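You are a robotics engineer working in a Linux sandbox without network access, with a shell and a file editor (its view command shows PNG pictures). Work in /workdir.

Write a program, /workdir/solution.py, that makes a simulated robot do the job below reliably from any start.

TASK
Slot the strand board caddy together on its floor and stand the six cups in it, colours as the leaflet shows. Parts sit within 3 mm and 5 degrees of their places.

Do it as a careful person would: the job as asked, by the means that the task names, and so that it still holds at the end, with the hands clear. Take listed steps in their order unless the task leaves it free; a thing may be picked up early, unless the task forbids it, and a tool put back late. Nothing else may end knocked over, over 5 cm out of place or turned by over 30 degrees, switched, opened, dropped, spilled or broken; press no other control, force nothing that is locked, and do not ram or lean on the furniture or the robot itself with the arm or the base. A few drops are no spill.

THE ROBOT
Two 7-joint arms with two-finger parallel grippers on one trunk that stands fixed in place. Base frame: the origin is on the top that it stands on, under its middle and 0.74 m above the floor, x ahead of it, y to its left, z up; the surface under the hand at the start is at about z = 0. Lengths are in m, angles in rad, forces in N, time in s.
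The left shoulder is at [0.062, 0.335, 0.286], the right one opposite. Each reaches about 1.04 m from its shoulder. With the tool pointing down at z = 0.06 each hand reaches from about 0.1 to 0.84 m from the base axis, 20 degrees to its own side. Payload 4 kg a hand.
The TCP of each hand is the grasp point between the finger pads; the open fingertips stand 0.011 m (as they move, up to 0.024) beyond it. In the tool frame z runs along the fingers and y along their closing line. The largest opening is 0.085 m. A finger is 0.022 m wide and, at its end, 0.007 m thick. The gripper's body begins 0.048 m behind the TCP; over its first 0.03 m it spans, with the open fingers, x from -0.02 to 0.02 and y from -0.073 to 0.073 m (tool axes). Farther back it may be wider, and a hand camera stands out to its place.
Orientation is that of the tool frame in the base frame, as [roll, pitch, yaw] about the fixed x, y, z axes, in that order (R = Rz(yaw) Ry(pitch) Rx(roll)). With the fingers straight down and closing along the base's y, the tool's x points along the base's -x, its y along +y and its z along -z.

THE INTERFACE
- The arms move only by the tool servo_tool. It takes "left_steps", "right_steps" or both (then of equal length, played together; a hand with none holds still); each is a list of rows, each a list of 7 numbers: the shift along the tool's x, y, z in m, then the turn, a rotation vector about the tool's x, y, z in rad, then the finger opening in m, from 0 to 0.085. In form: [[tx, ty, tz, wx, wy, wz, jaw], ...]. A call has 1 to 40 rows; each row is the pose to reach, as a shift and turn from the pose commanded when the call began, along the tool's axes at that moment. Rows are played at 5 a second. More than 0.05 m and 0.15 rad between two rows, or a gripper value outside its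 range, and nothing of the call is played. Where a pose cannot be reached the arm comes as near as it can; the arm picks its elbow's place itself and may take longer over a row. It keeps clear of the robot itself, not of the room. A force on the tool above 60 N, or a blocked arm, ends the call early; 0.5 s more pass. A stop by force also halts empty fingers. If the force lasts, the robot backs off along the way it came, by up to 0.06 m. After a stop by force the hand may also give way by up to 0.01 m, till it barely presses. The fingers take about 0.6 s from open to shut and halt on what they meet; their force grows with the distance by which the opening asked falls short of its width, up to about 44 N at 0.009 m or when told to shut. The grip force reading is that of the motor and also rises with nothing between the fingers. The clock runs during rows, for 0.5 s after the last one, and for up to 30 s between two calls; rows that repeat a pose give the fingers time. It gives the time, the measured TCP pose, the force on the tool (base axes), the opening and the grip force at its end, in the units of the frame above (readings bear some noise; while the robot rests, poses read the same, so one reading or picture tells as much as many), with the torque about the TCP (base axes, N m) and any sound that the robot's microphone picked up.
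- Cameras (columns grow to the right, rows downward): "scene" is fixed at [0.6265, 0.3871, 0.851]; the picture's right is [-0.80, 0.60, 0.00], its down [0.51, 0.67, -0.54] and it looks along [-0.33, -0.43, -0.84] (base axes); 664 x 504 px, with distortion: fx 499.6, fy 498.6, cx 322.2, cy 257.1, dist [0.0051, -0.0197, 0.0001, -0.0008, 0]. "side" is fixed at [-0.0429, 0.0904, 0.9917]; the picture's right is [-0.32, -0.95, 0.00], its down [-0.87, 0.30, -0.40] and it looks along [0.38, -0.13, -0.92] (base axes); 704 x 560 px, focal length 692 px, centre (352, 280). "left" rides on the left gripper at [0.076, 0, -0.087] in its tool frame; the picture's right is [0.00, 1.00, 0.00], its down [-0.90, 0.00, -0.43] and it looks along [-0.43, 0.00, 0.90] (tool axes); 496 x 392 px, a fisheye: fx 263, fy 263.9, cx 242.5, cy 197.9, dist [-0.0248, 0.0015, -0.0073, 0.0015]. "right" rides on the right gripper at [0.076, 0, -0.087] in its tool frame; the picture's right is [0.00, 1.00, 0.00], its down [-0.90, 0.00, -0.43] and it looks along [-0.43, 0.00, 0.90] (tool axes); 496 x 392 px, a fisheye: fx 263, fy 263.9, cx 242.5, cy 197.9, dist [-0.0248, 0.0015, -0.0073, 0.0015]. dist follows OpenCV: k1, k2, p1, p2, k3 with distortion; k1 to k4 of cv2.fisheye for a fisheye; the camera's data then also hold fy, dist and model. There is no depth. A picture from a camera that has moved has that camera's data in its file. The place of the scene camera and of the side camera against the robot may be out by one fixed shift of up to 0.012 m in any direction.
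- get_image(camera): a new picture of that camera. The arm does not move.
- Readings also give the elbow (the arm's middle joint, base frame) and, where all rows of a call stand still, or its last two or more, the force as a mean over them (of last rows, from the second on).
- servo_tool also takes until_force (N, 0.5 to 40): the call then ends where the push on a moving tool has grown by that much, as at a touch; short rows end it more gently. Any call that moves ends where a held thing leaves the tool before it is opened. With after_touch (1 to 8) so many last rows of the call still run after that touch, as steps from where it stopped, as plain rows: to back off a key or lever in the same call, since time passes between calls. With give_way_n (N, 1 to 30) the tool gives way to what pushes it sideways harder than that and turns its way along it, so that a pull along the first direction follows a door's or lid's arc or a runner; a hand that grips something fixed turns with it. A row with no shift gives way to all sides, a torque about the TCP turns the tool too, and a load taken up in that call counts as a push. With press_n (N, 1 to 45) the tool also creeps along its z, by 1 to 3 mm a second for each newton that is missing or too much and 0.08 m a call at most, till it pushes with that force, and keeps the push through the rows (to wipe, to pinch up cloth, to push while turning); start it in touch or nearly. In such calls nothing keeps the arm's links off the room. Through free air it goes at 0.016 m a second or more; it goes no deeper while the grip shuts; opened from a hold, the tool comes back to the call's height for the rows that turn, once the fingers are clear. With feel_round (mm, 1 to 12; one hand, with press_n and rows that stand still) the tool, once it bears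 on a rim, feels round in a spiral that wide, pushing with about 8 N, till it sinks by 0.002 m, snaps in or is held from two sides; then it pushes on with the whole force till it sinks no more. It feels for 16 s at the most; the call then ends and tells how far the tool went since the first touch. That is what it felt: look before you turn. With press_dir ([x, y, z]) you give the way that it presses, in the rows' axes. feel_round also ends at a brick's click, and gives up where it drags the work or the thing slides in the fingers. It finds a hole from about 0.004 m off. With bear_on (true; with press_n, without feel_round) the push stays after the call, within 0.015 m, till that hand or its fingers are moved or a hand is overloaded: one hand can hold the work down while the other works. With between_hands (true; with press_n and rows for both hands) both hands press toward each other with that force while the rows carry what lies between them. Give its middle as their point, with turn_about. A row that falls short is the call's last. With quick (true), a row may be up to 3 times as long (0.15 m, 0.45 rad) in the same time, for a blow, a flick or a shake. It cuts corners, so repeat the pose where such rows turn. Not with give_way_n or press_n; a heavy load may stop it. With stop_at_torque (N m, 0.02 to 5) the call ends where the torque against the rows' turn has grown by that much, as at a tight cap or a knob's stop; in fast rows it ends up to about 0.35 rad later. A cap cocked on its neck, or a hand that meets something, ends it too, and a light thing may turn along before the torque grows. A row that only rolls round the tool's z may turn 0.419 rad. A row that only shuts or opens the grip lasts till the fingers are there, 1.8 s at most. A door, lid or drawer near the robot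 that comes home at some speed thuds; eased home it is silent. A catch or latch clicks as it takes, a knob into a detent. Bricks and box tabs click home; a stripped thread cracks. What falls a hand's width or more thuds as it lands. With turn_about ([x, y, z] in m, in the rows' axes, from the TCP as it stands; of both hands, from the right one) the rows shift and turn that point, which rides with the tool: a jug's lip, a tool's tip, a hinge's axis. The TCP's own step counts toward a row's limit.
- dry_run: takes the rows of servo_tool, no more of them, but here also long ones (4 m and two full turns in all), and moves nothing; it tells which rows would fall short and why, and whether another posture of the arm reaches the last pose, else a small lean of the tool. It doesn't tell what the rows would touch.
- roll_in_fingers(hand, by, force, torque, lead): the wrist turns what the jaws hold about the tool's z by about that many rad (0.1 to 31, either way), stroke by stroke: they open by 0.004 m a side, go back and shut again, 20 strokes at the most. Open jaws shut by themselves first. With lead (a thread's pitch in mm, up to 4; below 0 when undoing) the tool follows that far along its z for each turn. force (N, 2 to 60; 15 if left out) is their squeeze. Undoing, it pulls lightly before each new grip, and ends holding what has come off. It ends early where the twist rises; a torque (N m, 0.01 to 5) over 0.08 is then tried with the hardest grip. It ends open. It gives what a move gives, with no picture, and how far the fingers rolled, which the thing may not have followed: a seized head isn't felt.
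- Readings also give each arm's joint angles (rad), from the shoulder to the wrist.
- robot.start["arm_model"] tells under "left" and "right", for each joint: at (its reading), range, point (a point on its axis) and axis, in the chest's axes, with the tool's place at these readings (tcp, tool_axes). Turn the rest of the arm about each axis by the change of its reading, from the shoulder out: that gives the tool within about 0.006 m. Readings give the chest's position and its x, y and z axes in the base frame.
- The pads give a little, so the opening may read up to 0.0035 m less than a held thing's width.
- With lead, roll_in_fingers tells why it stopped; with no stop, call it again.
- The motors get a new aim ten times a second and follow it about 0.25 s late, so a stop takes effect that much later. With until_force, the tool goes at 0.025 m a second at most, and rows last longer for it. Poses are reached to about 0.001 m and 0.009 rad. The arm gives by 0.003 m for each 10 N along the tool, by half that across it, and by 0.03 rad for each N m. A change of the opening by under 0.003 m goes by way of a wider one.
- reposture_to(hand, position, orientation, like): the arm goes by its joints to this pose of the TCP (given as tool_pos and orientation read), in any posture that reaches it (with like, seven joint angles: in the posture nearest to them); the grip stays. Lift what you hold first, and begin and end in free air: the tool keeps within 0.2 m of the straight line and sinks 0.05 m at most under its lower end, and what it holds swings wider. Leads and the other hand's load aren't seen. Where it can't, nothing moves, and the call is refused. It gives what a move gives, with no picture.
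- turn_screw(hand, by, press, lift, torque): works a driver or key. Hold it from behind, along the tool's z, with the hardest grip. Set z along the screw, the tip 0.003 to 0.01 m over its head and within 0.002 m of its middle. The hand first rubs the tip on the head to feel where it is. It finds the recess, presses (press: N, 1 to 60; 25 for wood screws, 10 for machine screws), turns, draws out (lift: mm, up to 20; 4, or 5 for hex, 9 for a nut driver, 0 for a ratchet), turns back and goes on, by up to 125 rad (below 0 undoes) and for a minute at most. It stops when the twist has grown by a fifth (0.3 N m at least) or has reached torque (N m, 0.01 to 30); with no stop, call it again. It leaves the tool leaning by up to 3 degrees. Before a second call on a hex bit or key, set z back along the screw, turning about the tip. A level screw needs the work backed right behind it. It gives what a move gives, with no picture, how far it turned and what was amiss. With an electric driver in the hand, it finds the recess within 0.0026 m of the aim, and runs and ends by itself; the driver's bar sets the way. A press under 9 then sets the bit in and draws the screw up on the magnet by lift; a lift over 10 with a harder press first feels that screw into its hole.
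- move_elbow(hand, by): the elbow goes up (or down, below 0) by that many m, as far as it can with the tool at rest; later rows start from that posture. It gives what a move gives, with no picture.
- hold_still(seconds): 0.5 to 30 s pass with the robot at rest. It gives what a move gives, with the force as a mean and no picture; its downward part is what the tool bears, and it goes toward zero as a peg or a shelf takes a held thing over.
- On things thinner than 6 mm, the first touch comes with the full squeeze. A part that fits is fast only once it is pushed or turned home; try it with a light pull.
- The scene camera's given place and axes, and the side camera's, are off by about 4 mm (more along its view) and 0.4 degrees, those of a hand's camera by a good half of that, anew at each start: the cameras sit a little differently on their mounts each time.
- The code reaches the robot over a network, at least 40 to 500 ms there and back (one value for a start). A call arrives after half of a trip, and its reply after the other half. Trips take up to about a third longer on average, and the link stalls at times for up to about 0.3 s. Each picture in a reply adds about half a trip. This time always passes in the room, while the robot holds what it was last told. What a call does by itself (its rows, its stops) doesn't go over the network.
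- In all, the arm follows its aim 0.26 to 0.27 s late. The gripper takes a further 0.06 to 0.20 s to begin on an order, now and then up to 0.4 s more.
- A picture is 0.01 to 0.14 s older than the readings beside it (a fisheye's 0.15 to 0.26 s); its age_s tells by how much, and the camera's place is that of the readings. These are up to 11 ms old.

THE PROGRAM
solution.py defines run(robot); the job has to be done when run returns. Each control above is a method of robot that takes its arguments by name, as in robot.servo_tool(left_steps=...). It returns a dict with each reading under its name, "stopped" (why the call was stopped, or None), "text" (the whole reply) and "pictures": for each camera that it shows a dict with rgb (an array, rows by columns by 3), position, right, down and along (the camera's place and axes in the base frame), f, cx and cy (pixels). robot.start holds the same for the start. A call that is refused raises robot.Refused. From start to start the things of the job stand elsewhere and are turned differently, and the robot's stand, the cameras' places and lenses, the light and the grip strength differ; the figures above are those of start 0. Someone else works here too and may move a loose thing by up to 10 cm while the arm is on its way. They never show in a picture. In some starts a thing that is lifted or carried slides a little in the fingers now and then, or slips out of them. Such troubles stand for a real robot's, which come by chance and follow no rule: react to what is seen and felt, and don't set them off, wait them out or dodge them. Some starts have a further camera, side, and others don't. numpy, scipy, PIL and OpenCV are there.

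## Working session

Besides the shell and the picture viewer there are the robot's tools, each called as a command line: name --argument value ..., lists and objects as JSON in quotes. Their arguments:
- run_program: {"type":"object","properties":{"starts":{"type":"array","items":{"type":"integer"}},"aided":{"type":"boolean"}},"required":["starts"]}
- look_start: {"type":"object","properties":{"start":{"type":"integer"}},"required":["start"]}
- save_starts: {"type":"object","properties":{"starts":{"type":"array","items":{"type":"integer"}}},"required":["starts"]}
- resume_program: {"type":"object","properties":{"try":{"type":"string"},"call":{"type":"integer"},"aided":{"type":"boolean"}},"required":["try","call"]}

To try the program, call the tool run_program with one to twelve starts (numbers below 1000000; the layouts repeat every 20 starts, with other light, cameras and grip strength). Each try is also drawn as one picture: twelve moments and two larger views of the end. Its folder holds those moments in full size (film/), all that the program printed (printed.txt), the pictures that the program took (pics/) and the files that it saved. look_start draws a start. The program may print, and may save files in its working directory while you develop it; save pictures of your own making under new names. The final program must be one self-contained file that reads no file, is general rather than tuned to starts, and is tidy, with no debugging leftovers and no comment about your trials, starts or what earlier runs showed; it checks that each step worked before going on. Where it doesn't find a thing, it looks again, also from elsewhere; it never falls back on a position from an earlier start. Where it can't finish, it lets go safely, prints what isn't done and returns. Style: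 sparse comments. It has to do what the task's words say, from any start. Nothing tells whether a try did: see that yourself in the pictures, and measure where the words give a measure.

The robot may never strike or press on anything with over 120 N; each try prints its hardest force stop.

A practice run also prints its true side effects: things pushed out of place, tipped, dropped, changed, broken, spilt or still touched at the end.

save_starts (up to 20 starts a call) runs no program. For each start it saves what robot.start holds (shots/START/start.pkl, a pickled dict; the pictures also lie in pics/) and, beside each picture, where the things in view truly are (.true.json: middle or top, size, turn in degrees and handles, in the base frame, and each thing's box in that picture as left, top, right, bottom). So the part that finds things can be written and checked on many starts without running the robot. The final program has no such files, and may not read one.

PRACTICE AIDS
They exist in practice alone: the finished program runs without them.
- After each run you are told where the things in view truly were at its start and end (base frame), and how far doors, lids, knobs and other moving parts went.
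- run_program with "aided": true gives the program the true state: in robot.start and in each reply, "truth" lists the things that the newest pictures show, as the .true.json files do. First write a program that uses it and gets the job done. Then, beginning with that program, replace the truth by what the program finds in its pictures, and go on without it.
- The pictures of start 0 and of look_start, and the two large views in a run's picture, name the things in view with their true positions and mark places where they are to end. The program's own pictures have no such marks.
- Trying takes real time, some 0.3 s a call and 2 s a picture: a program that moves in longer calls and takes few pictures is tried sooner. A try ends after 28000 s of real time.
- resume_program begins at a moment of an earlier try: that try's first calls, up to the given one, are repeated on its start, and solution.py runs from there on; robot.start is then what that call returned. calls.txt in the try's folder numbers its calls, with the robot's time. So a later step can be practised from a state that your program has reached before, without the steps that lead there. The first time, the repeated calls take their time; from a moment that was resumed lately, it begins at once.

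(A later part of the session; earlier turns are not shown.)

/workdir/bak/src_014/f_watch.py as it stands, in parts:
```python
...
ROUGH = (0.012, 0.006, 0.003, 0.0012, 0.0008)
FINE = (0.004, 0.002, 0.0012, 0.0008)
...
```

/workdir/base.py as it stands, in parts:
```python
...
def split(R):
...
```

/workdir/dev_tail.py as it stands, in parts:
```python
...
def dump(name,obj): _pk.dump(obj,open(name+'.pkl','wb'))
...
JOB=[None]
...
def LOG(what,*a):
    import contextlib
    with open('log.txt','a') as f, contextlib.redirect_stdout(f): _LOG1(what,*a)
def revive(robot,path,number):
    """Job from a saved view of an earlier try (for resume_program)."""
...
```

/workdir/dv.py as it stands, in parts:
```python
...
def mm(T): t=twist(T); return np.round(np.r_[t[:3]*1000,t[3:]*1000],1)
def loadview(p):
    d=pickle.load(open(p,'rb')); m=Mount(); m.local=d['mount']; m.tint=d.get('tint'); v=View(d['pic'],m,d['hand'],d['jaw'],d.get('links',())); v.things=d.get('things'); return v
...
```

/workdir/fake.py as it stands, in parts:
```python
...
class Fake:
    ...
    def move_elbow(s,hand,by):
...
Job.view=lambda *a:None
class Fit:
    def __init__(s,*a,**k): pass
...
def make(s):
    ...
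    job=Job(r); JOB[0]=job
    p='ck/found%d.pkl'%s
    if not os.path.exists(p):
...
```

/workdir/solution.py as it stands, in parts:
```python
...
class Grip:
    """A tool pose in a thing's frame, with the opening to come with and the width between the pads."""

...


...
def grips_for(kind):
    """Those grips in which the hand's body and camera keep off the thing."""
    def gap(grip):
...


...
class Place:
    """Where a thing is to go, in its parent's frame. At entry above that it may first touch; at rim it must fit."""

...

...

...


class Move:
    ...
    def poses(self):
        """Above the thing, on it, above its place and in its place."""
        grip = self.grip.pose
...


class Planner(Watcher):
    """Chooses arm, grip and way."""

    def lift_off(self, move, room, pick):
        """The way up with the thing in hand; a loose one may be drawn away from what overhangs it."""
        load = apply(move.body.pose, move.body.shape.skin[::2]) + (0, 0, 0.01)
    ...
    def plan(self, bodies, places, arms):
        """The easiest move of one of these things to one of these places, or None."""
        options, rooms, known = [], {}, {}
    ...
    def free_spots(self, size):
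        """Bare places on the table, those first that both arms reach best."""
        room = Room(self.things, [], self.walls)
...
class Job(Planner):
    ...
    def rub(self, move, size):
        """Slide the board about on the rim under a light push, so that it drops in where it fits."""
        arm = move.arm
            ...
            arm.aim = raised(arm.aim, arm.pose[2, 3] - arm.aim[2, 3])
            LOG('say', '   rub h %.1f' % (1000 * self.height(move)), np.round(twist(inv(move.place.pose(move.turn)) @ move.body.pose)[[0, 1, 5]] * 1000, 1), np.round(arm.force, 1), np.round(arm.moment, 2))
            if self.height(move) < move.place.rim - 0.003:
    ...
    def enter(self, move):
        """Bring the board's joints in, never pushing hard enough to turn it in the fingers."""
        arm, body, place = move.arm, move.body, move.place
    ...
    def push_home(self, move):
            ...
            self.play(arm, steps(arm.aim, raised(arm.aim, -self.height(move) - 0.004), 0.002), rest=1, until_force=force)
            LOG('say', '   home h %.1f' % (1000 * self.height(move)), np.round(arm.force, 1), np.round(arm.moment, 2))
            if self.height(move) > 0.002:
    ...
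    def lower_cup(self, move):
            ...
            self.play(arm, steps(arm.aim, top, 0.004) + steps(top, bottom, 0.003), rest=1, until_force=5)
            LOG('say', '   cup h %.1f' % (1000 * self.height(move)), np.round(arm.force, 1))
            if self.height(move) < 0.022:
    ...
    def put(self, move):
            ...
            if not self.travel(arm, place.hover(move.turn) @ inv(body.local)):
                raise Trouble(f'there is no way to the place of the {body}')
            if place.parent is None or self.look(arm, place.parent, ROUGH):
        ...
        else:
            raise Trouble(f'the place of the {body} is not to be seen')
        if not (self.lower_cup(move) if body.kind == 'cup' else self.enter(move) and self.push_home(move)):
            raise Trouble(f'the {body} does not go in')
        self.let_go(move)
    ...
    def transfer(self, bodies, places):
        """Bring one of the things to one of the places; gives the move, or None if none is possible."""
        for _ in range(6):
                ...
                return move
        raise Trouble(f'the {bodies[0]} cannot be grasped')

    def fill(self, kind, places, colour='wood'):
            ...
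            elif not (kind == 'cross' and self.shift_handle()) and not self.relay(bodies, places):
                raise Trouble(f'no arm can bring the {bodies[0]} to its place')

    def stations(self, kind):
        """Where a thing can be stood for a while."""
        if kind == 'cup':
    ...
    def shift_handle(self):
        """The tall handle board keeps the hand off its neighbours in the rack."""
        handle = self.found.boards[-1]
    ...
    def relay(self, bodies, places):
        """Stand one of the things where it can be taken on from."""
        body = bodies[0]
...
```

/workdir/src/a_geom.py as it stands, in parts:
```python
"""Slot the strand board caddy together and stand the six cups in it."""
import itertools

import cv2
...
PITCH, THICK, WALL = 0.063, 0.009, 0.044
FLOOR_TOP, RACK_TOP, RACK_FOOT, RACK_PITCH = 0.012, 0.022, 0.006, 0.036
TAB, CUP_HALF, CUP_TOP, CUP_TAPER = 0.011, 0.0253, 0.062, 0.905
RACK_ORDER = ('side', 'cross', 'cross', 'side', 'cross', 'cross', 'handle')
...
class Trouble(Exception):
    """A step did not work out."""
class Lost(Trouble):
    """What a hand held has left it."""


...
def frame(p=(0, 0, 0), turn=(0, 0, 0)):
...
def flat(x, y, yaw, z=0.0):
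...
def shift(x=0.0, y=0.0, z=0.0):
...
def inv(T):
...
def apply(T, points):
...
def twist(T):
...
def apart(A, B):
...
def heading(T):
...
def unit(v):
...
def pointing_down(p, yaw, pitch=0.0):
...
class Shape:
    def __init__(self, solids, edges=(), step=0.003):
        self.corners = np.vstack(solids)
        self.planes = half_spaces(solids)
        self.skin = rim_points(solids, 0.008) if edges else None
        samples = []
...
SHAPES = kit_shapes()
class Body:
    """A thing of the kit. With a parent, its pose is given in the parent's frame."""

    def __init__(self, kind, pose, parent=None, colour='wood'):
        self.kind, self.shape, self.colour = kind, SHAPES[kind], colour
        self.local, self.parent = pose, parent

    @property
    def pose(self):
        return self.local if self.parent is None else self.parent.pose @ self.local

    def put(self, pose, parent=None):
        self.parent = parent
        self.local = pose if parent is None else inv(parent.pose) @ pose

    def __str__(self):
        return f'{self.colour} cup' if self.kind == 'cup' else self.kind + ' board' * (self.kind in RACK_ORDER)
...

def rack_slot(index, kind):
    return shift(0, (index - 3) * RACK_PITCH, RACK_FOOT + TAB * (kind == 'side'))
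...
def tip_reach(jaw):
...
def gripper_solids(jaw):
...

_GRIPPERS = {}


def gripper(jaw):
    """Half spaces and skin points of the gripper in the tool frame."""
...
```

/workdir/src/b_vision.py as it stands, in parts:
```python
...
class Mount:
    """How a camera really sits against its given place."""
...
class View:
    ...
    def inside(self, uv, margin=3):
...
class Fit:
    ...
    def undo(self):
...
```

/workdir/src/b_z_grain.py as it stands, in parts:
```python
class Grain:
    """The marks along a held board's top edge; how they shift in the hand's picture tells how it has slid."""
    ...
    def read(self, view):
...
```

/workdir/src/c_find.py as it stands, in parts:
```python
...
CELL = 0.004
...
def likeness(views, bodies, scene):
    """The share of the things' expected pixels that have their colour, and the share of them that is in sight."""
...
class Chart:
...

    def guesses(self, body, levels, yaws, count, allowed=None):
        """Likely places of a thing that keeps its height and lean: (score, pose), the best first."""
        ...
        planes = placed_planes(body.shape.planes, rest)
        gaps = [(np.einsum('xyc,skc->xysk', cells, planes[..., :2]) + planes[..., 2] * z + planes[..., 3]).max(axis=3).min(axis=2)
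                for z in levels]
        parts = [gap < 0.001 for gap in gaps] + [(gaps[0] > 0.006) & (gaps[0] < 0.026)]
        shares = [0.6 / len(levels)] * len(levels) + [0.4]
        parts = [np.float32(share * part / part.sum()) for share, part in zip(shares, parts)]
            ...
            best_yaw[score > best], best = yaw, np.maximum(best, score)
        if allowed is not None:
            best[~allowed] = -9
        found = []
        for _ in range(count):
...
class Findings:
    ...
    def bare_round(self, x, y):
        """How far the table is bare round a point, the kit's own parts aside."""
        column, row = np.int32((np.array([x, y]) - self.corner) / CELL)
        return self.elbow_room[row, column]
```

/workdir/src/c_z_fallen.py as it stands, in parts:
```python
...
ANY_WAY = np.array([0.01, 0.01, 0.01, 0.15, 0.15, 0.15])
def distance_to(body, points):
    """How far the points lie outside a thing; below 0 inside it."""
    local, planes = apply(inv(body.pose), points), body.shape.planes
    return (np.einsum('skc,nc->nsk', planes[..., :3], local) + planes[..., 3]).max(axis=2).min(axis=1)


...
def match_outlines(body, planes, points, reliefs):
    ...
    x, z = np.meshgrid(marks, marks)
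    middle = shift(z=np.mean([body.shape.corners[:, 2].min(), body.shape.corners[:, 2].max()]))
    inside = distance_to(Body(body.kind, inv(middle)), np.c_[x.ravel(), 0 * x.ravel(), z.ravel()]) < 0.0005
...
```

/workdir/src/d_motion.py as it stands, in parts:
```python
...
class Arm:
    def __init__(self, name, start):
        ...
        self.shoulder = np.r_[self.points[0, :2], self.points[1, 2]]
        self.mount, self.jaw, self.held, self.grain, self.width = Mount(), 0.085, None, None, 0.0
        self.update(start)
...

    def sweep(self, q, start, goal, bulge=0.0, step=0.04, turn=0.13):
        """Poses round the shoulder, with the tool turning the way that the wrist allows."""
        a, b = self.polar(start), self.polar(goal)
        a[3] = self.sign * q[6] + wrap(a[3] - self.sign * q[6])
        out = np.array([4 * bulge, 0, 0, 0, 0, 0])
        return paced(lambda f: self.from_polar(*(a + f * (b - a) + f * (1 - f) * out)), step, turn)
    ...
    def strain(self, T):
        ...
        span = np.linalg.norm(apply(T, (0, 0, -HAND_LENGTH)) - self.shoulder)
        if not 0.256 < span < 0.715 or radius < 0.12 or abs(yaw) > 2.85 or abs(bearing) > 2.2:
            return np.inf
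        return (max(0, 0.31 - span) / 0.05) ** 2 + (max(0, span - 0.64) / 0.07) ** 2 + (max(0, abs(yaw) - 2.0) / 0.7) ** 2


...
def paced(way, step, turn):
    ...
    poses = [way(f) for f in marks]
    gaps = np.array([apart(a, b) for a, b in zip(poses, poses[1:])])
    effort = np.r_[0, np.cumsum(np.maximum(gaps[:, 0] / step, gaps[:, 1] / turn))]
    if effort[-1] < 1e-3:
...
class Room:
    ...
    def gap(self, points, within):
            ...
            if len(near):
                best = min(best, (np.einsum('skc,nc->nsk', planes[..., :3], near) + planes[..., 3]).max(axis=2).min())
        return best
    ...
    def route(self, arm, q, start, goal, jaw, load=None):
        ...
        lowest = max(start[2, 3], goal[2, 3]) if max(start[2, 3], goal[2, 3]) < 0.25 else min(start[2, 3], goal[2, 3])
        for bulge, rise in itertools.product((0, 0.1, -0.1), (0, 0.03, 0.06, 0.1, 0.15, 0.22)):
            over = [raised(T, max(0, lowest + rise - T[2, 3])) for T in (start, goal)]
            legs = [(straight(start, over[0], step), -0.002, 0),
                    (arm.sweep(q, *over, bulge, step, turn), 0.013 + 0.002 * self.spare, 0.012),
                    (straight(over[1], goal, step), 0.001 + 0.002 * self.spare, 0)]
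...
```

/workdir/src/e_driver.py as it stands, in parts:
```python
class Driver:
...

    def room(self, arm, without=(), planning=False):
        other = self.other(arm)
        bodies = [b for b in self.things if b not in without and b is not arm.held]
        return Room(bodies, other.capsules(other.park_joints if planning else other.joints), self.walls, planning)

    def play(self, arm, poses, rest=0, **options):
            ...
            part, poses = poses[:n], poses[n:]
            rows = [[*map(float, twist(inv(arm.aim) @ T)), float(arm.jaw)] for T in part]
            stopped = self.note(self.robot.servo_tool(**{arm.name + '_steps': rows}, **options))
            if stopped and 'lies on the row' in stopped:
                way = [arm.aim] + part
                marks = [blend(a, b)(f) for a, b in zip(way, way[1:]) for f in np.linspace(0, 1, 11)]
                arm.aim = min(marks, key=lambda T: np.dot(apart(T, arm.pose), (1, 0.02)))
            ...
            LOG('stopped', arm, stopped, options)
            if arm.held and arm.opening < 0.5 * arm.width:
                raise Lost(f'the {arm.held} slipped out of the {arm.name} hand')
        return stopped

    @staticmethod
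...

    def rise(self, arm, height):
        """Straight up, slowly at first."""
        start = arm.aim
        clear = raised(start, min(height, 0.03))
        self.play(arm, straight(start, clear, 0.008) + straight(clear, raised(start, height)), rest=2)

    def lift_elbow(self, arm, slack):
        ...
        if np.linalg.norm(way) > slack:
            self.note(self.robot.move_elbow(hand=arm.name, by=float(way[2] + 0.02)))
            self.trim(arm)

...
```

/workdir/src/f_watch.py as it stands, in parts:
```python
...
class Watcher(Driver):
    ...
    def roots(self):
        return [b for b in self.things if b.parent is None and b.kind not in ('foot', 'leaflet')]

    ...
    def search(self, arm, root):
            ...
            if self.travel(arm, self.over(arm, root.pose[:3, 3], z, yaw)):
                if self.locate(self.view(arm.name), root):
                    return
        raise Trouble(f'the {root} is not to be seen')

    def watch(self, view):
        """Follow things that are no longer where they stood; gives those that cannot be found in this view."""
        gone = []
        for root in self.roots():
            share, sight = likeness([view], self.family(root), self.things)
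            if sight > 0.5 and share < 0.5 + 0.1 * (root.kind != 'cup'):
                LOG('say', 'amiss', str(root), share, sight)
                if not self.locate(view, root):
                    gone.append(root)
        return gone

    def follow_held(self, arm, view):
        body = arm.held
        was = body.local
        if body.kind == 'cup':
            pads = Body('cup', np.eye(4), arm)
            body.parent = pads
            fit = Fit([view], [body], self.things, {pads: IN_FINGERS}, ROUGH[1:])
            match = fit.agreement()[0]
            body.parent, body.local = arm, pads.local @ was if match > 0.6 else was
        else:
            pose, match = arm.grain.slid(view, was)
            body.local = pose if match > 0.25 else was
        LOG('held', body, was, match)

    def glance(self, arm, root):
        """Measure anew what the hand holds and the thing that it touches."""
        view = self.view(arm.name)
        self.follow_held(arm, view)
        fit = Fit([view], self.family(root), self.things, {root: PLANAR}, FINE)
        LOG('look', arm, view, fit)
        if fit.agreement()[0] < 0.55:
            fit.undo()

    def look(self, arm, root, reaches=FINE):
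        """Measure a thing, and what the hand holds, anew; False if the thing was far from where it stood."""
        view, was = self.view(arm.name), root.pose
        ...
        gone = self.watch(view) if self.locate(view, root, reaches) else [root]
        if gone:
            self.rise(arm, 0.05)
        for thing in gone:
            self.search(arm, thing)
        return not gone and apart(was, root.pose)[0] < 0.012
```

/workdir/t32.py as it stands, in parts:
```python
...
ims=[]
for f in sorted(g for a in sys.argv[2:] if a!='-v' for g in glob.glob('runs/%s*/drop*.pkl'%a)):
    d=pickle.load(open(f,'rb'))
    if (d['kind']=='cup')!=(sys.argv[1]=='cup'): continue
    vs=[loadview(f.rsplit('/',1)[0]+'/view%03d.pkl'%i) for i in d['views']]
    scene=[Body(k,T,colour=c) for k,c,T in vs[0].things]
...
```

View /workdir/v/a.png

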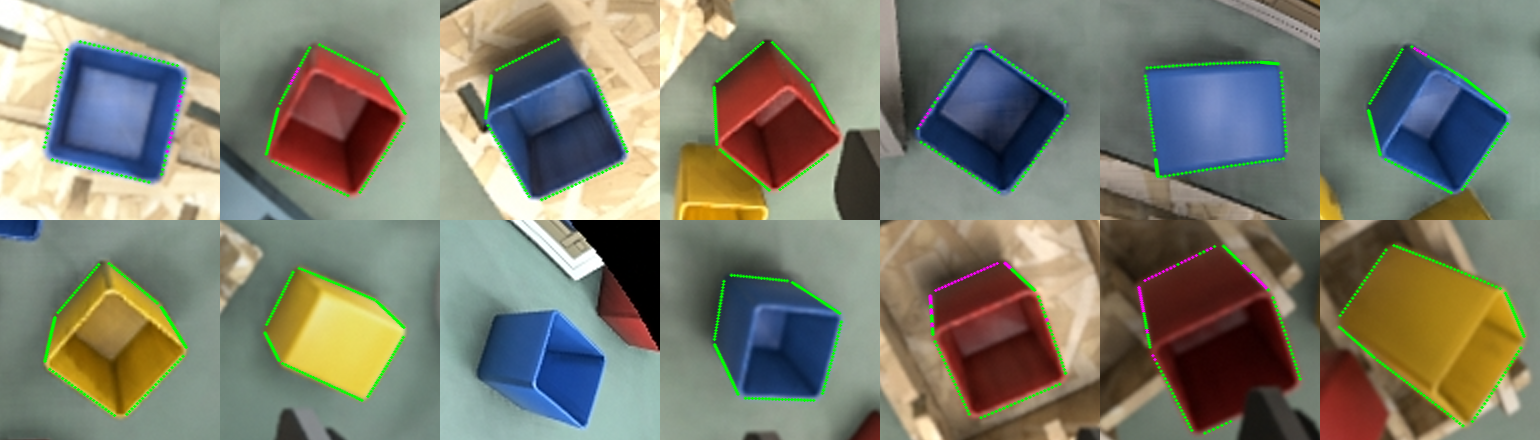

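```bash
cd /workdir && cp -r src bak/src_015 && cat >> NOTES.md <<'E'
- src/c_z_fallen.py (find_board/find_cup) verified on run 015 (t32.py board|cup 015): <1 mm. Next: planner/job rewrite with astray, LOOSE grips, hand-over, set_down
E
python3 - <<'E'
import re
def edit(p,*pairs):
    s=open(p).read()
    for a,b in pairs:
        assert s.count(a)==1,(p,a,s.count(a)); s=s.replace(a,b)
    open(p,'w').write(s)
edit('src/a_geom.py',
('''    """What a hand held has left it."""
''','''    """What a hand held has left it, somewhere near these spots."""

    def __init__(self, arm, spots):
        super().__init__(f'the {arm.held} slipped out of the {arm.name} hand')
        self.arm, self.spots = arm, spots
'''),
("""        self.corners = np.vstack(solids)
""","""        self.corners = np.vstack(solids)
        self.middle = (self.corners.min(axis=0) + self.corners.max(axis=0)) / 2
"""),
('''    """A thing of the kit. With a parent, its pose is given in the parent's frame."""

    def __init__(self, kind, pose, parent=None, colour='wood'):
        self.kind, self.shape, self.colour = kind, SHAPES[kind], colour
        self.local, self.parent = pose, parent
''','''    """A thing of the kit. With a parent, its pose is given in the parent's frame. One that is astray may lie anyhow."""

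    def __init__(self, kind, pose, parent=None, colour='wood', shape=None):
        self.kind, self.shape, self.colour = kind, shape or SHAPES[kind], colour
        self.local, self.parent, self.astray = pose, parent, False
'''),
("""    def put(self, pose, parent=None):
        self.parent = parent
        self.local = pose if parent is None else inv(parent.pose) @ pose

""","""    @property
    def middle(self):
        return apply(self.pose, self.shape.middle)

    def put(self, pose, parent=None):
        self.parent = parent
        self.local = pose if parent is None else inv(parent.pose) @ pose

"""),
("""def rack_slot(index, kind):""",'''def gaps(planes, points):
    """How far the points lie outside these solids; below 0 inside."""
    return (np.einsum('skc,nc->nsk', planes[..., :3], points) + planes[..., 3]).max(axis=2).min(axis=1)


def rack_slot(index, kind):'''),
("""_GRIPPERS = {}
""","""def hand_body(pose, jaw):
    return Body('hand', pose, colour='robot', shape=Shape(gripper_solids(jaw)))


_GRIPPERS = {}
"""))
edit('src/c_z_fallen.py',
('''    """How far the points lie outside a thing; below 0 inside it."""
    local, planes = apply(inv(body.pose), points), body.shape.planes
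    return (np.einsum('skc,nc->nsk', planes[..., :3], local) + planes[..., 3]).max(axis=2).min(axis=1)
''','''    return gaps(body.shape.planes, apply(inv(body.pose), points))
'''),
("shift(z=np.mean([body.shape.corners[:, 2].min(), body.shape.corners[:, 2].max()]))","shift(*body.shape.middle)"))
edit('src/c_find.py',
("""        gaps = [(np.einsum('xyc,skc->xysk', cells, planes[..., :2]) + planes[..., 2] * z + planes[..., 3]).max(axis=3).min(axis=2)
                for z in levels]
        parts = [gap < 0.001 for gap in gaps] + [(gaps[0] > 0.006) & (gaps[0] < 0.026)]
""","""        outside = [gaps(planes, np.insert(cells.reshape(-1, 2), 2, z, axis=1)).reshape(cells.shape[:2]) for z in levels]
        parts = [gap < 0.001 for gap in outside] + [(outside[0] > 0.006) & (outside[0] < 0.026)]
"""),
("def guesses(self, body, levels, yaws, count, allowed=None):","def guesses(self, body, levels, yaws, count):"),
("""        if allowed is not None:
            best[~allowed] = -9
""",""),
("""        column, row = np.int32((np.array([x, y]) - self.corner) / CELL)
""","""        column, row = np.clip(np.int32((np.array([x, y]) - self.corner) / CELL), 0, np.array(self.elbow_room.shape[::-1]) - 1)
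"""))
edit('src/d_motion.py',
("self.mount, self.jaw, self.held, self.grain, self.width = Mount(), 0.085, None, None, 0.0","self.mount, self.jaw, self.held, self.grip, self.grain = Mount(), 0.085, None, None, None"),
('''    def sweep(self, q, start, goal, bulge=0.0, step=0.04, turn=0.13):
        """Poses round the shoulder, with the tool turning the way that the wrist allows."""''','''    def sweep(self, q, start, goal, bulge=0.0, step=0.04, turn=0.13, upright=False):
        """Poses round the shoulder, with the tool turning the way that the wrist allows, maybe upright at half way."""'''),
("out = np.array([4 * bulge, 0, 0, 0, 0, 0])","out = np.r_[4 * bulge, 0, 0, 0, -2 * upright * (a + b)[4:]]"),
("""abs(yaw) > 2.85 or abs(bearing) > 2.2:
            return np.inf
        return (max(0, 0.31 - span) / 0.05) ** 2 + (max(0, span - 0.64) / 0.07) ** 2 + (max(0, abs(yaw) - 2.0) / 0.7) ** 2
""","""abs(yaw) > 2.85 or abs(bearing) > 2.2 or T[2, 2] > 0.1:
            return np.inf
        excess = np.maximum(0, [(0.31 - span) / 0.05, (span - 0.64) / 0.07, (abs(yaw) - 2.0) / 0.7, np.hypot(*lean) - 0.3])
        return excess @ excess
"""),
("""    gaps = np.array([apart(a, b) for a, b in zip(poses, poses[1:])])
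    effort = np.r_[0, np.cumsum(np.maximum(gaps[:, 0] / step, gaps[:, 1] / turn))]""","""    strides = np.array([apart(a, b) for a, b in zip(poses, poses[1:])])
    effort = np.r_[0, np.cumsum(np.maximum(strides[:, 0] / step, strides[:, 1] / turn))]"""),
("best = min(best, (np.einsum('skc,nc->nsk', planes[..., :3], near) + planes[..., 3]).max(axis=2).min())","best = min(best, gaps(planes, near).min())"),
("""        for bulge, rise in itertools.product((0, 0.1, -0.1), (0, 0.03, 0.06, 0.1, 0.15, 0.22)):
""","""        styles = [(0, False)] + [(0, True)] * int(max(start[2, 2], goal[2, 2]) > -0.97) + [(0.1, False), (-0.1, False)]
        for (bulge, upright), rise in itertools.product(styles, (0, 0.03, 0.06, 0.1, 0.15, 0.22)):
"""),
("arm.sweep(q, *over, bulge, step, turn), 0.013","arm.sweep(q, *over, bulge, step, turn, upright), 0.013"))
edit('src/e_driver.py',
("""    def room(self, arm, without=(), planning=False):
        other = self.other(arm)
        bodies = [b for b in self.things if b not in without and b is not arm.held]
        return Room(bodies, other.capsules(other.park_joints if planning else other.joints), self.walls, planning)
""",'''    def room(self, arm, without=None):
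        other = self.other(arm)
        bodies = [b for b in self.things if b not in (without, arm.held)] + [hand_body(other.pose, other.opening)]
        return Room(bodies, other.capsules(other.joints)[:4], self.walls)
'''),
("""            rows = [[*map""","""            way = [arm.aim] + part
            rows = [[*map"""),
("""                way = [arm.aim] + part
                marks""","""                marks"""),
("""            if arm.held and arm.opening < 0.5 * arm.width:
                raise Lost(f'the {arm.held} slipped out of the {arm.name} hand')
        return stopped
""","""            self.check_holds(arm, way)
        return stopped

    def check_holds(self, moved, way):
        for arm in self.arms:
            if arm.held and arm.opening < 0.5 * arm.grip.width:
                way = way if arm is moved else [arm.pose]
                now = np.argmin([apart(T, arm.pose)[0] for T in way])
                raise Lost(arm, [way[max(0, now - rows)][:3, 3] for rows in (3, 9, 0)])
"""),
('''    def rise(self, arm, height):
        """Straight up, slowly at first."""
        start = arm.aim
        clear = raised(start, min(height, 0.03))
        self.play(arm, straight(start, clear, 0.008) + straight(clear, raised(start, height)), rest=2)
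''','''    def rise(self, arm, height, way=(0, 0, 1)):
        """Straight up, or along the given way, slowly at first."""
        clear, end = (shift(*np.multiply(way, d)) @ arm.aim for d in (min(height, 0.03), height))
        self.play(arm, straight(arm.aim, clear, 0.008) + straight(clear, end), rest=2)
'''),
("""            self.note(self.robot.move_elbow(hand=arm.name, by=float(way[2] + 0.02)))
""","""            with contextlib.suppress(self.robot.Refused):
                self.note(self.robot.move_elbow(hand=arm.name, by=float(way[2] + 0.02)))
"""))
edit('src/a_geom.py',("import itertools\n","import contextlib\nimport itertools\n"))
edit('src/f_watch.py',
("if b.parent is None and b.kind not in ('foot', 'leaflet')]","if b.parent is None and not b.astray and b.kind not in ('foot', 'leaflet')]"),
("""                if self.locate(self.view(arm.name), root):
                    return
        raise Trouble(f'the {root} is not to be seen')
""",'''                if self.locate(self.view(arm.name), root):
                    return
        if root.kind != 'cup':
            raise Trouble(f'the {root} is not to be seen')
        self.find_fallen(arm, root, [root.middle])

    def stereo_pairs(self, arm, spot, height):
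        pairs = []
        for yaw in (1.9, 0, -1.9):
            goals = [self.over(arm, spot, height, yaw) @ shift(0.024, y) for y in (-0.025, 0.025)]
            pairs.append([self.view(arm.name) for goal in goals if self.travel(arm, goal, 0.085)])
        return [pair for pair in pairs if len(pair) == 2]

    def find_fallen(self, arm, body, spots):
        """Find a thing that may lie anyhow, first near these spots and then all round them."""
        body.parent, body.astray = None, True
        self.things = [b for b in self.things if b is not body]
        spots = list(spots) + [spots[0] + (x, y, 0) for x, y in ((0, 0.2), (0, -0.2), (0.15, 0), (-0.15, 0))]
        for attempt in range(8):
            spot = np.r_[spots[0][:2], 0.03]
            if attempt > 1:
                arm = min(self.arms, key=lambda a: abs(np.linalg.norm(a.shoulder - spot) - 0.5) + 0.15 * (a is arm) * (attempt == 2))
            self.take_arm(arm)
            pairs = self.stereo_pairs(arm, spot, 0.2) or self.stereo_pairs(arm, spot, 0.3)
            for view in itertools.chain(*pairs): LOG('keep', view, 'fallen')
            for root in self.roots() if pairs else ():
                sights = [likeness(pair[:1], self.family(root), self.things)[1] for pair in pairs]
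                if max(sights) > 0.6 and np.linalg.norm(root.middle - spot) < 0.3:
                    self.locate(pairs[np.argmax(sights)][0], root)
            score = (find_cup if body.kind == 'cup' else find_board)(body, pairs, self.things, spot) if pairs else 0
            LOG('say', 'NOTE found', str(body), '%.2f' % score, np.round(body.middle * 1000), body.pose[:3, 2].round(2), 'spot', np.round(spot * 1000))
            off = np.linalg.norm((body.middle - spot)[:2])
            if score > (1.45 if body.kind == 'cup' else 1.0) and off < 0.14:
                self.things.append(body)
                return
            spots = [body.middle] + spots[1:] if score > 0.9 and off > 0.07 else spots[1:] + spots[:1]
        raise Trouble(f'the {body} has fallen and is not to be seen')

    def look_round(self, arm, body, above, jaw):
        """Measure a thing that is astray from about the pose above its grip; False if it is not as expected."""
        views = [self.view(arm.name) for y in (-0.035, 0.035, 0) if self.travel(arm, above @ shift(0, y), jaw)]
        other = self.other(arm)
        fit = Fit(views, [body], self.things + [hand_body(other.pose, other.opening)], {body: ANY_WAY / 3}, ROUGH)
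        LOG('look', arm, views, fit)
        agreement, count = fit.agreement()
        if agreement < 0.5 or count < 30:
            fit.undo()
        return agreement >= 0.5 and count >= 30
'''),
("        if body.kind == 'cup':\n            pads","        if arm.grain is None:\n            pads"),
("""        if gone:
            self.rise(arm, 0.05)
        for thing in gone:
            self.search(arm, thing)
""","""        if gone:
            self.rise(arm, 0.05)
        for thing in gone:
            if thing is root or not arm.held:
                self.search(arm, thing)
        gone = [thing for thing in gone if thing is root or not arm.held]
"""))
E
cat > src/g_plan.py <<'E'


# ---------------------------------------------------------------- grips and places

LIFT = 0.075


class Grip:
    """A tool pose in a thing's frame, with the opening to come with and the width between the pads."""

    def __init__(self, pad, inset, jaw, width, cost, drop=0.0):
        self.pose = pad @ shift(z=inset - tip_reach(width))
        self.jaw, self.width, self.cost, self.drop = jaw, width, cost, drop


def board_grips(kind):
    top, depths = {'side': (WALL, (0.035, 0.028)), 'cross': (WALL, (0.024,)), 'handle': (0.12, (0.036, 0.024))}[kind]
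    for depth, flip, lean in itertools.product(depths, (0, np.pi), (0, 0.17, -0.17, 0.35, -0.35, 0.52, -0.52)):
        height = top - depth + 0.012 * np.cos(lean) + 0.011 * abs(np.sin(lean))
        yield Grip(pointing_down((0, 0, height), flip, lean), 0.012, 0.022, THICK, 6 * lean ** 2 + 60 * (depths[0] - depth))


def cup_grips():
    slope = CUP_HALF * (1 - CUP_TAPER) / CUP_TOP
    for drop, quarter, lean in itertools.product((0.007, 0), range(4), (0, 0.2, -0.2, 0.45, -0.45, 0.7, -0.7)):
        turn, cost = flat(0, 0, quarter * np.pi / 2), 10 * lean ** 2 + (drop == 0)
        height = CUP_TOP - 0.0142 - drop + 0.007 * np.cos(lean) + 0.011 * abs(np.sin(lean))
        yield Grip(turn @ pointing_down((0, 0, height), 0, lean), 0.007, 0.066, 2 * CUP_HALF, cost, drop)
        wall = turn @ frame((0, CUP_HALF - 0.001 - slope * drop, height), (-slope, 0, 0))
        for flip in (0, np.pi):
            yield Grip(wall @ pointing_down((0, 0, 0), flip, lean), 0.007, 0.014, 0.0028, 0.7 + cost, drop)


def rough_board_grips(kind):
    """Across the board's width from either face, and across its thickness from all round."""
    spans = {'side': [(0.063, -TAB, WALL), (0.015, 0, WALL)], 'cross': [(0.047, 0, WALL), (0.018, 0, WALL)],
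             'handle': [(0.025, 0.1, 0.12), (0.014, 0, 0.074), (0.103, 0, WALL)]}[kind]
    for (x, low, high), end, face, flip, lean in itertools.product(spans, (-1, 1), (-1, 1), (0, np.pi), (0, 0.3, -0.3)):
        pad = frame((end * x, 0, (low + high) / 2), (face * np.pi / 2, 0, 0)) @ pointing_down((0, 0, 0.011 * abs(np.sin(lean))), flip, lean)
        for inset, spare in ((0.009, 0.011), (0.002, 0.011)):
            yield Grip(pad, inset, min(0.085, high - low + spare), high - low, 150 * x ** 2 + 12 * lean ** 2 + 0.5 * (inset < 0.005))
    shape = SHAPES[kind]
    patch = np.array(list(itertools.product(np.arange(-0.01, 0.011, 0.004), [0], np.arange(-0.026, 0, 0.004))))
    for lean, offset in itertools.product(np.arange(0, 6.2, np.pi / 8), np.arange(-0.09, 0.1, 0.03)):
        for depth in np.arange(-0.12, 0.04, 0.003):
            tip = pointing_down(shape.middle, 0, lean) @ shift(offset, 0, depth)
            if (gaps(shape.planes, apply(tip, patch)) < 0.0005).sum() >= 20:
                yield from (Grip(tip @ flat(0, 0, flip), 0, 0.019, THICK, 0.5 + 150 * (offset ** 2 + depth ** 2)) for flip in (0, np.pi))
                break


def rough_cup_grips():
    for quarter, lean, inset in itertools.product(range(4), np.arange(0, 6.2, np.pi / 12), (0.003, -0.008)):
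        yield Grip(pointing_down((0, 0, CUP_TOP / 2), quarter * np.pi / 2, lean), inset, 0.064, 0.0492, 1 + (inset < 0))


def keeping_off(kind, grips):
    """Those grips in which the hand's body and camera keep off the thing."""
    return [g for g in grips if gaps(gripper(g.width)[0][:5], apply(inv(g.pose), SHAPES[kind].skin)).min() > 0.012]


GRIPS = {kind: keeping_off(kind, cup_grips() if kind == 'cup' else board_grips(kind)) for kind in ('side', 'cross', 'handle', 'cup')}


def rough_grips(kind):
    """Grips that will do to pick up a thing that is astray."""
    return keeping_off(kind, rough_cup_grips() if kind == 'cup' else rough_board_grips(kind))


class Place:
    """Where a thing is to go, in its parent's frame. At entry above that it may first touch; at rim it must fit."""

    def __init__(self, parent, local, entry=0.0, rim=None, aside=0.0, lie=np.eye(4)):
        self.parent, self.local, self.entry, self.aside, self.lie = parent, local, entry, aside, lie
        self.rim = entry if rim is None else rim

    def pose(self, turn, offset=np.eye(4)):
        return (np.eye(4) if self.parent is None else self.parent.pose) @ self.local @ offset @ flat(0, 0, turn) @ self.lie

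    def hover(self, turn):
        return self.pose(turn, shift(0, self.aside, self.entry + 0.03))


def turns_of(body):
    return np.arange(0, 6, np.pi / 2 if body.kind == 'cup' else np.pi)


def lying(kind, roll):
    """The pose of a thing that rests at the origin, rolled about its x."""
    shape = SHAPES[kind]
    T = frame(turn=(roll, 0, 0)) @ shift(*-shape.middle)
    return raised(T, -apply(T, shape.corners)[:, 2].min())


class Move:
    def __init__(self, arm, body, grip, place, turn):
        self.arm, self.body, self.grip, self.place, self.turn = arm, body, grip, place, turn
        self.drop = grip.drop if place.entry else 0.0

    def short_of_grip(self, distance):
        pick = self.body.pose @ self.grip.pose
        return pick @ shift(z=-distance) if self.body.astray else raised(pick, distance)

    def poses(self):
        """Above the thing, on it, above its place and in its place."""
        put = raised(self.place.pose(self.turn) @ self.grip.pose, self.drop)
        return self.short_of_grip(LIFT), self.short_of_grip(0), self.place.hover(self.turn) @ self.grip.pose, put

    def cost(self, which=(0, 1, 2, 3)):
        poses, total = self.poses(), self.grip.cost
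        for i in which:
            total += self.arm.strain(poses[i]) / 2 if np.isfinite(total) else 0
        return total


class Planner(Watcher):
    """Chooses arm, grip and way."""

    def __init__(self, robot):
        super().__init__(robot)
        self.mishaps, self.known = [], {}

    def rooms(self, arm, body, joints=None, hands=()):
        """The room with the thing and without it; the other arm is parked unless its joints are given."""
        other = self.other(arm)
        links = other.capsules(other.park_joints) if joints is None else other.capsules(joints)[:4]
        return [Room([b for b in self.things if b is not without] + list(hands), links, self.walls, True) for without in (None, body)]

    def lift_off(self, move, room, pick):
        """The way up with the thing in hand; a loose one may be drawn away from what overhangs it."""
        load = apply(move.body.pose, move.body.shape.skin[::2]) + (0, 0, 0.01)
        slants = [(0, 0)] + [(0.012, 0), (-0.012, 0), (0, 0.012), (0, -0.012)] * (move.body.parent is None)

        def gap(slant):
            return min(0.005, *(room.gap(load + (*slant, z), 0.01) for z in (0.003, 0.03, 0.06)))
        bend = shift(*max(slants, key=gap), 0.015) @ pick
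        clear = raised(bend, 0.015)
        return straight(pick, bend, 0.006) + straight(bend, clear, 0.01) + straight(clear, raised(bend, LIFT - 0.015))

    def descent(self, arm, upper, lower, jaw, room, free):
        """The joints above a pose that the empty hand can get down to, or None."""
        key = arm, room, jaw, tuple(lower.round(4).ravel())
        if key not in self.known:
            start = (arm.elbow_up(arm.joints), arm.aim) if arm is self.active else (arm.ready_joints, arm.ready)
            way = free.hand_clear(arm, lower, jaw, 0.002) and room.route(arm, *start, upper, jaw)
            self.known[key] = way[1] if way and free.trace(arm, way[1], straight(upper, lower), jaw, 0.002) is not None else None
        return self.known[key]

    def reaches(self, move, room, free):
        above, pick = move.poses()[:2]
        if free.hand_clear(move.arm, pick, move.grip.width, 0.001):
            return self.descent(move.arm, above, pick, move.grip.jaw, room, free)
        return None

    def feasible(self, move, room, free, onward=None):
        """The joints at the end of the move, or None if it cannot be made."""
        arm, jaw, onward = move.arm, move.grip.jaw, onward or free
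        _, pick, hover, put = move.poses()
        if not (free.hand_clear(arm, pick, jaw, 0.002) and onward.hand_clear(arm, put, jaw, 0.003)):
            return None
        if self.descent(arm, hover, put, jaw, onward, onward) is None or (q := self.reaches(move, room, free)) is None:
            return None
        lifted = self.lift_off(move, onward, pick)[-1]
        q = onward.trace(arm, q, [lifted], jaw, 0.002)
        load = apply(inv(move.grip.pose), move.body.shape.skin)
        way = None if q is None else onward.route(arm, arm.elbow_up(q), lifted, hover, jaw, load)
        return way and onward.trace(arm, way[1], straight(hover, put), jaw, 0.002)

    def plan(self, bodies, places, arms, grips=None):
        """The easiest move of one of these things to one of these places, or None."""
        options, rooms, self.known = [], {}, {}
        for arm, body in itertools.product(arms, bodies):
            rooms[arm, body] = room, free = self.rooms(arm, body)
            for grip in grips or GRIPS[body.kind]:
                moves = [Move(arm, body, grip, place, turn) for place in places for turn in turns_of(body)]
                if moves and np.isfinite(moves[0].cost((0, 1))) and free.hand_clear(arm, moves[0].poses()[1], grip.jaw, 0.002):
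                    for move in moves:
                        yaws = [arm.polar(T)[3] for T in move.poses()[1::2]]
                        extra = 0.5 * (arm is not self.active) + 3 * self.mishaps.count((arm, body, grip))
                        options.append((move.cost() + extra + 0.05 * abs(yaws[0] - yaws[1]), move))
        options = sorted((option for option in options if np.isfinite(option[0])), key=lambda option: option[0])
        return next((m for _, m in options if self.feasible(m, *rooms[m.arm, m.body]) is not None), None)

    def hand_over_options(self, giver, body, places):
        taker, (room, free) = self.other(giver), self.rooms(giver, body)
        spots = ((0.38, 0, 0.24), (0.3, 0, 0.3), (0.46, 0, 0.32), (0.38, 0.1, 0.3), (0.38, -0.1, 0.3))
        air = [Place(None, flat(x, y, yaw, z), lie=frame(turn=(roll, 0, 0)) @ shift(*-body.shape.middle))
               for (x, y, z), yaw, roll in itertools.product(spots, np.arange(12) * np.pi / 6, np.arange(-2, 3) * np.pi / 4)]
        onward = self.rooms(taker, body)[1]
        seconds = []
        for grip in GRIPS[body.kind]:
            moves = [Move(taker, body, grip, place, turn) for place in places for turn in turns_of(body)]
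            moves = sorted((m for m in moves if np.isfinite(m.cost((2, 3)))), key=lambda m: places.index(m.place) + m.cost((2, 3)))
            move = next((m for m in moves if self.descent(taker, *m.poses()[2:], grip.jaw, onward, onward) is not None), None)
            if move:
                seconds.append((move, move.cost((2, 3)) + np.array([taker.strain(spot.pose(0) @ grip.pose) for spot in air])))
        firsts = sorted((Move(giver, body, grip, air[0], 0) for grip in rough_grips(body.kind)), key=lambda m: m.cost((0, 1)))
        count = 0
        for first in firsts:
            grip, cost = first.grip, first.cost((0, 1)) + 3 * self.mishaps.count((giver, body, first.grip))
            if count == 10 or not np.isfinite(cost):
                return
            mates = [s for s in seconds if hands_apart(grip, s[0].grip)] if free.hand_clear(giver, first.poses()[1], grip.jaw, 0.002) else []
            if mates and self.reaches(first, room, free) is not None:
                count += 1
                costs = cost + np.array([giver.strain(spot.pose(0) @ grip.pose) for spot in air]) + [mate[1] for mate in mates]
                for i, j in zip(*np.unravel_index(np.argsort(costs, axis=None)[:12], costs.shape)):
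                    yield costs[i, j], Move(giver, body, grip, air[j], 0), mates[i][0], (room, free), onward

    def plan_hand_over(self, body, places):
        """One arm's move into the air and the other's from there, or None."""
        self.known, was = {}, body.local
        options = [o for giver in self.arms for o in self.hand_over_options(giver, body, places) if np.isfinite(o[0])]
        for _, first, second, rooms, onward in sorted(options, key=lambda option: option[0]):
            joints = self.feasible(first, *rooms)
            if joints is not None:
                body.local, active, self.active = first.place.pose(0), self.active, None
                hand = hand_body(body.local @ first.grip.pose, first.grip.width)
                works = self.feasible(second, *self.rooms(second.arm, body, joints, [hand]), onward) is not None
                body.local, self.active = was, active
                if works:
                    return first, second
        return None

    def table_places(self, body, roll=0.0, count=10):
        """Bare places on the table, those first that both arms reach best."""
        room, lie = Room([b for b in self.things if b is not body], [], self.walls), lying(body.kind, roll)
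        size, half = (0.065, 0) if body.kind == 'cup' else (0.08 if body.kind == 'handle' else 0.045, body.shape.corners[:, 0].max() - 0.02)
        line = np.unique([(x, 0, 0.012) for x in np.linspace(-half, half, 5)], axis=0)
        patch = (line[:, None] + [(r * np.cos(a), r * np.sin(a), 0) for r in (0.02, size / 2, size) for a in np.arange(0, 6.2, 0.3)]).reshape(-1, 3)
        spots = []
        for x, y, turn in itertools.product(np.arange(0.09, 0.66, 0.03), np.arange(-0.51, 0.6, 0.03), range(4 if half else 1)):
            T = flat(x, y, heading(self.floor.pose) + turn * np.pi / 4)
            if all(self.found.bare_round(*p[:2]) > size for p in apply(T, line)):
                if room.gap(apply(T, patch), 0.02) > 0.008 and room.robot_gap(apply(T, patch), []) > 0.03:
                    spots.append((max(abs(np.hypot(*(arm.shoulder[:2] - (x, y))) - 0.42) for arm in self.arms), T))
        spread = []
        for _, T in sorted(spots, key=lambda spot: spot[0]):
            if all(apart(T, other)[0] > 0.055 for other in spread):
                spread.append(T)
        return [Place(None, T, lie=lie) for T in spread[:count]]

    def stations(self, body):
        """Where a thing can be stood for a while."""
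        if body.kind == 'cup':
            return self.table_places(body)
        taken = [round(b.local[1, 3] / RACK_PITCH) + 3 for b in self.things if b.parent is self.rack]
        return [Place(self.rack, rack_slot(i, body.kind), RACK_TOP - RACK_FOOT) for i, made_for in enumerate(RACK_ORDER)
                if i not in taken and (made_for == 'cross') == (body.kind == 'cross')]

    def plan_retrieval(self, body, places):
        """The moves that take a thing that is astray to its place, or at least to where it lies better."""
        for goals in (places, self.stations(body)):
            if move := self.plan([body], goals, self.arms):
                return [move]
        if body.kind == 'cup':
            rolls = (0, np.pi / 2)
        elif moves := self.plan_hand_over(body, places + self.stations(body)):
            return moves
        else:
            rolls = (0, np.pi / 2, -np.pi / 2)
        for roll in rolls:
            if move := self.plan([body], self.table_places(body, roll, 5), self.arms, rough_grips(body.kind)):
                return [move]
        raise Trouble(f'the {body} lies where no hand can take it')


def hands_apart(first, second):
    """Whether two hands can come to and hold one thing with these grips."""
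    return all(gaps(gripper(first.jaw)[0], apply(inv(first.pose) @ second.pose @ shift(z=-d), gripper(second.jaw)[1])).min() > 0.012
               for d in (0, 0.03, 0.06))
E
cat > src/h_job.py <<'E'


# ---------------------------------------------------------------- handling

def steps(start, goal, step):
    n = int(np.ceil(apart(start, goal)[0] / step))
    return [blend(start, goal)(f) for f in np.linspace(0, 1, n + 1)[1:]]


class Handler(Planner):
    """Takes things and puts them in place."""
    chance = np.random.default_rng(1)

    def come_near(self, move):
        """Bring the open hand to just short of its grip; False if the thing is not as the plan expects."""
        arm, body, jaw = move.arm, move.body, move.grip.jaw
        if not self.travel(arm, move.short_of_grip(LIFT), jaw):
            self.mishaps.append((arm, body, move.grip))
            return False
        if body.astray:
            if self.look_round(arm, body, move.short_of_grip(LIFT), jaw):
                return self.travel(arm, move.short_of_grip(LIFT), jaw)
            if body.parent is None:
                self.find_fallen(arm, body, [body.middle])
            return False
        if not self.look(arm, body.parent or body, ROUGH):
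            return False
        if self.play(arm, straight(arm.aim, move.short_of_grip(0.04), 0.015), rest=3) or not self.look(arm, body.parent or body):
            self.rise(arm, 0.04)
            return False
        self.trim(arm, 0.7)
        return True

    def pick(self, move):
        """Take the thing, also from the other hand; False if that did not work."""
        arm, body, grip, giver = move.arm, move.body, move.grip, self.other(move.arm)
        if not self.come_near(move):
            return False
        bend, pick = move.short_of_grip(0.036), move.short_of_grip(0)
        back = unit(bend[:3, 3] - pick[:3, 3])
        self.play(arm, steps(arm.aim, bend, 0.004) + steps(bend, pick, 0.004), rest=1, until_force=7)
        LOG('down', arm, pick, None)
        if (arm.pose - pick)[:3, 3] @ back < 0.004:
            self.set_jaw(arm, 0.0)
        LOG('shut', arm, pick, None)
        if not max(grip.width - 0.004, 0.6 * grip.width) < arm.opening < grip.width + 0.003:
            self.mishaps.append((arm, body, grip))
            self.set_jaw(arm, grip.jaw)
            self.rise(arm, LIFT, back)
            return False
        way = [] if giver.held else self.lift_off(move, self.room(arm, body), arm.aim)
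        off = twist(inv(arm.pose) @ body.pose @ grip.pose) * (1, 0, 1, 0, 1, 0)
        body.parent, body.local = arm, frame(off[:3], off[3:]) @ inv(grip.pose)
        arm.held, arm.grip, arm.grain = body, grip, None
        if giver.held:
            giver.held = None
            self.set_jaw(giver, giver.grip.jaw)
            self.rise(giver, 0.07, -giver.aim[:3, 2])
        if body.kind != 'cup' and grip in GRIPS[body.kind]:
            self.mark_held(arm)
        self.play(arm, way, rest=2)
        LOG('lifted', arm, raised(pick, LIFT), None)
        return True

    def mark_held(self, arm):
        view, body = self.view(arm.name), arm.held
        fit = Fit([view], [body], self.things, {body: (0.001, 0.0004, 0, 0, 0, 0.003)}, FINE)
        LOG('look', arm, view, fit)
        if fit.agreement()[0] < 0.7:
            fit.undo()
        arm.grain = Grain(view, body)

    @staticmethod
    def height(move):
        return move.body.pose[2, 3] - move.place.pose(0)[2, 3]

    @staticmethod
    def goal(move, height, offset=(0, 0, 0)):
        return move.place.pose(move.turn, flat(*offset, height)) @ inv(move.body.local)

    def rub(self, move, size):
        """Slide the board about on the rim under a light push, so that it drops in where it fits."""
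        arm = move.arm
        for phase in self.chance.uniform(0, 2 * np.pi, (4, 3)):
            offsets = size * np.sin(phase + np.outer(range(14), (0.4, 0.95, 0.6))) * (0.0016, 0.0012, 0.009)
            height = self.height(move)
            self.play(arm, [self.goal(move, height, offset) for offset in offsets], press_n=2.5, press_dir=(-arm.aim[2, :3]).tolist())
            arm.aim = raised(arm.aim, arm.pose[2, 3] - arm.aim[2, 3])
            LOG('say', '   rub h %.1f' % (1000 * self.height(move)), np.round(twist(inv(move.place.pose(move.turn)) @ move.body.pose)[[0, 1, 5]] * 1000, 1), np.round(arm.force, 1), np.round(arm.moment, 2))
            if self.height(move) < move.place.rim - 0.003:
                return

    def enter(self, move):
        """Bring the board's joints in, never pushing hard enough to turn it in the fingers."""
        arm, body, place = move.arm, move.body, move.place
        for size in (1, 1.4, 1, 1.8, 1, 1.4, 2):
            held = body.local
            self.play(arm, steps(arm.aim, self.goal(move, place.entry + 0.004), 0.004), rest=2, until_force=7)
            self.trim(arm, 0.5)
            start = self.goal(move, self.height(move))
            self.play(arm, [start] + steps(start, self.goal(move, place.rim - 0.005), 0.0012), rest=1, until_force=3.5)
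            LOG('say', '   peck at', np.round(twist(inv(place.pose(move.turn)) @ body.pose)[[0, 1, 5]] * 1000, 1), 'h %.1f' % (1000 * self.height(move)), np.round(arm.force, 1))
            if self.height(move) > place.rim - 0.003:
                self.rub(move, size)
            self.glance(arm, place.parent)
            if self.height(move) < place.rim - 0.003 and apart(held, body.local)[1] < 0.025:
                return True
            self.draw_out(move, 0.008)
            if not self.look(arm, place.parent):
                break
        return False

    def draw_out(self, move, clearance):
        arm = move.arm
        self.trim(arm)
        self.play(arm, steps(arm.aim, raised(arm.aim, max(0.004, move.place.entry + clearance - self.height(move))), 0.003), rest=2)

    def push_home(self, move):
        arm = move.arm
        for force in (6, 10, 14):
            self.play(arm, steps(arm.aim, raised(arm.aim, -self.height(move) - 0.004), 0.002), rest=1, until_force=force)
            LOG('say', '   home h %.1f' % (1000 * self.height(move)), np.round(arm.force, 1), np.round(arm.moment, 2))
            if self.height(move) > 0.002:
                self.glance(arm, move.place.parent)
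            if self.height(move) <= 0.002:
                return True
            self.trim(arm)
            self.play(arm, [arm.aim @ frame((x, y, -0.001)) for x, y in ((0.001, 0), (0, 0.001), (-0.001, 0), (0, -0.001), (0, 0))], rest=1)
        return False

    def lower(self, move):
        """Lower a cup into its cell, or a thing onto the table."""
        arm, place = move.arm, move.place
        for x, y in ((0, 0), (0, 0), (0.003, 0), (-0.003, 0), (0, 0.003), (0, -0.003)):
            top = self.goal(move, place.entry + 0.004, (x, y, 0))
            bottom = self.goal(move, -0.003, (x, y, 0))
            bottom[2, 3] = max(bottom[2, 3], move.poses()[3][2, 3] - 0.002)
            self.play(arm, steps(arm.aim, top, 0.004) + steps(top, bottom, 0.003), rest=1, until_force=5)
            LOG('say', '   cup h %.1f' % (1000 * self.height(move)), np.round(arm.force, 1))
            if self.height(move) < 0.022 or place.parent is None:
                return True
            self.play(arm, steps(arm.aim, raised(arm.aim, 0.015), 0.005), rest=2)
            self.glance(arm, place.parent)
        return False

    def let_go(self, move):
        arm, body, place = move.arm, move.body, move.place
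        body.put(place.pose(move.turn), place.parent)
        body.astray, arm.held = place.parent is None and (body.kind != 'cup' or place.lie[2, 2] < 0.9), None
        self.set_jaw(arm, move.grip.jaw)
        self.rise(arm, 0.06)

    def put(self, move):
        arm, body, place = move.arm, move.body, move.place
        for _ in range(4):
            if not self.travel(arm, place.hover(move.turn) @ inv(body.local)):
                raise Trouble(f'there is no way to the place of the {body}')
            if place.parent is None or self.look(arm, place.parent, ROUGH):
                break
        else:
            raise Trouble(f'the place of the {body} is not to be seen')
        if not (self.lower(move) if body.kind == 'cup' or place.parent is None else self.enter(move) and self.push_home(move)):
            self.draw_out(move, 0.03)
            raise Trouble(f'the {body} does not go in')
        self.let_go(move)

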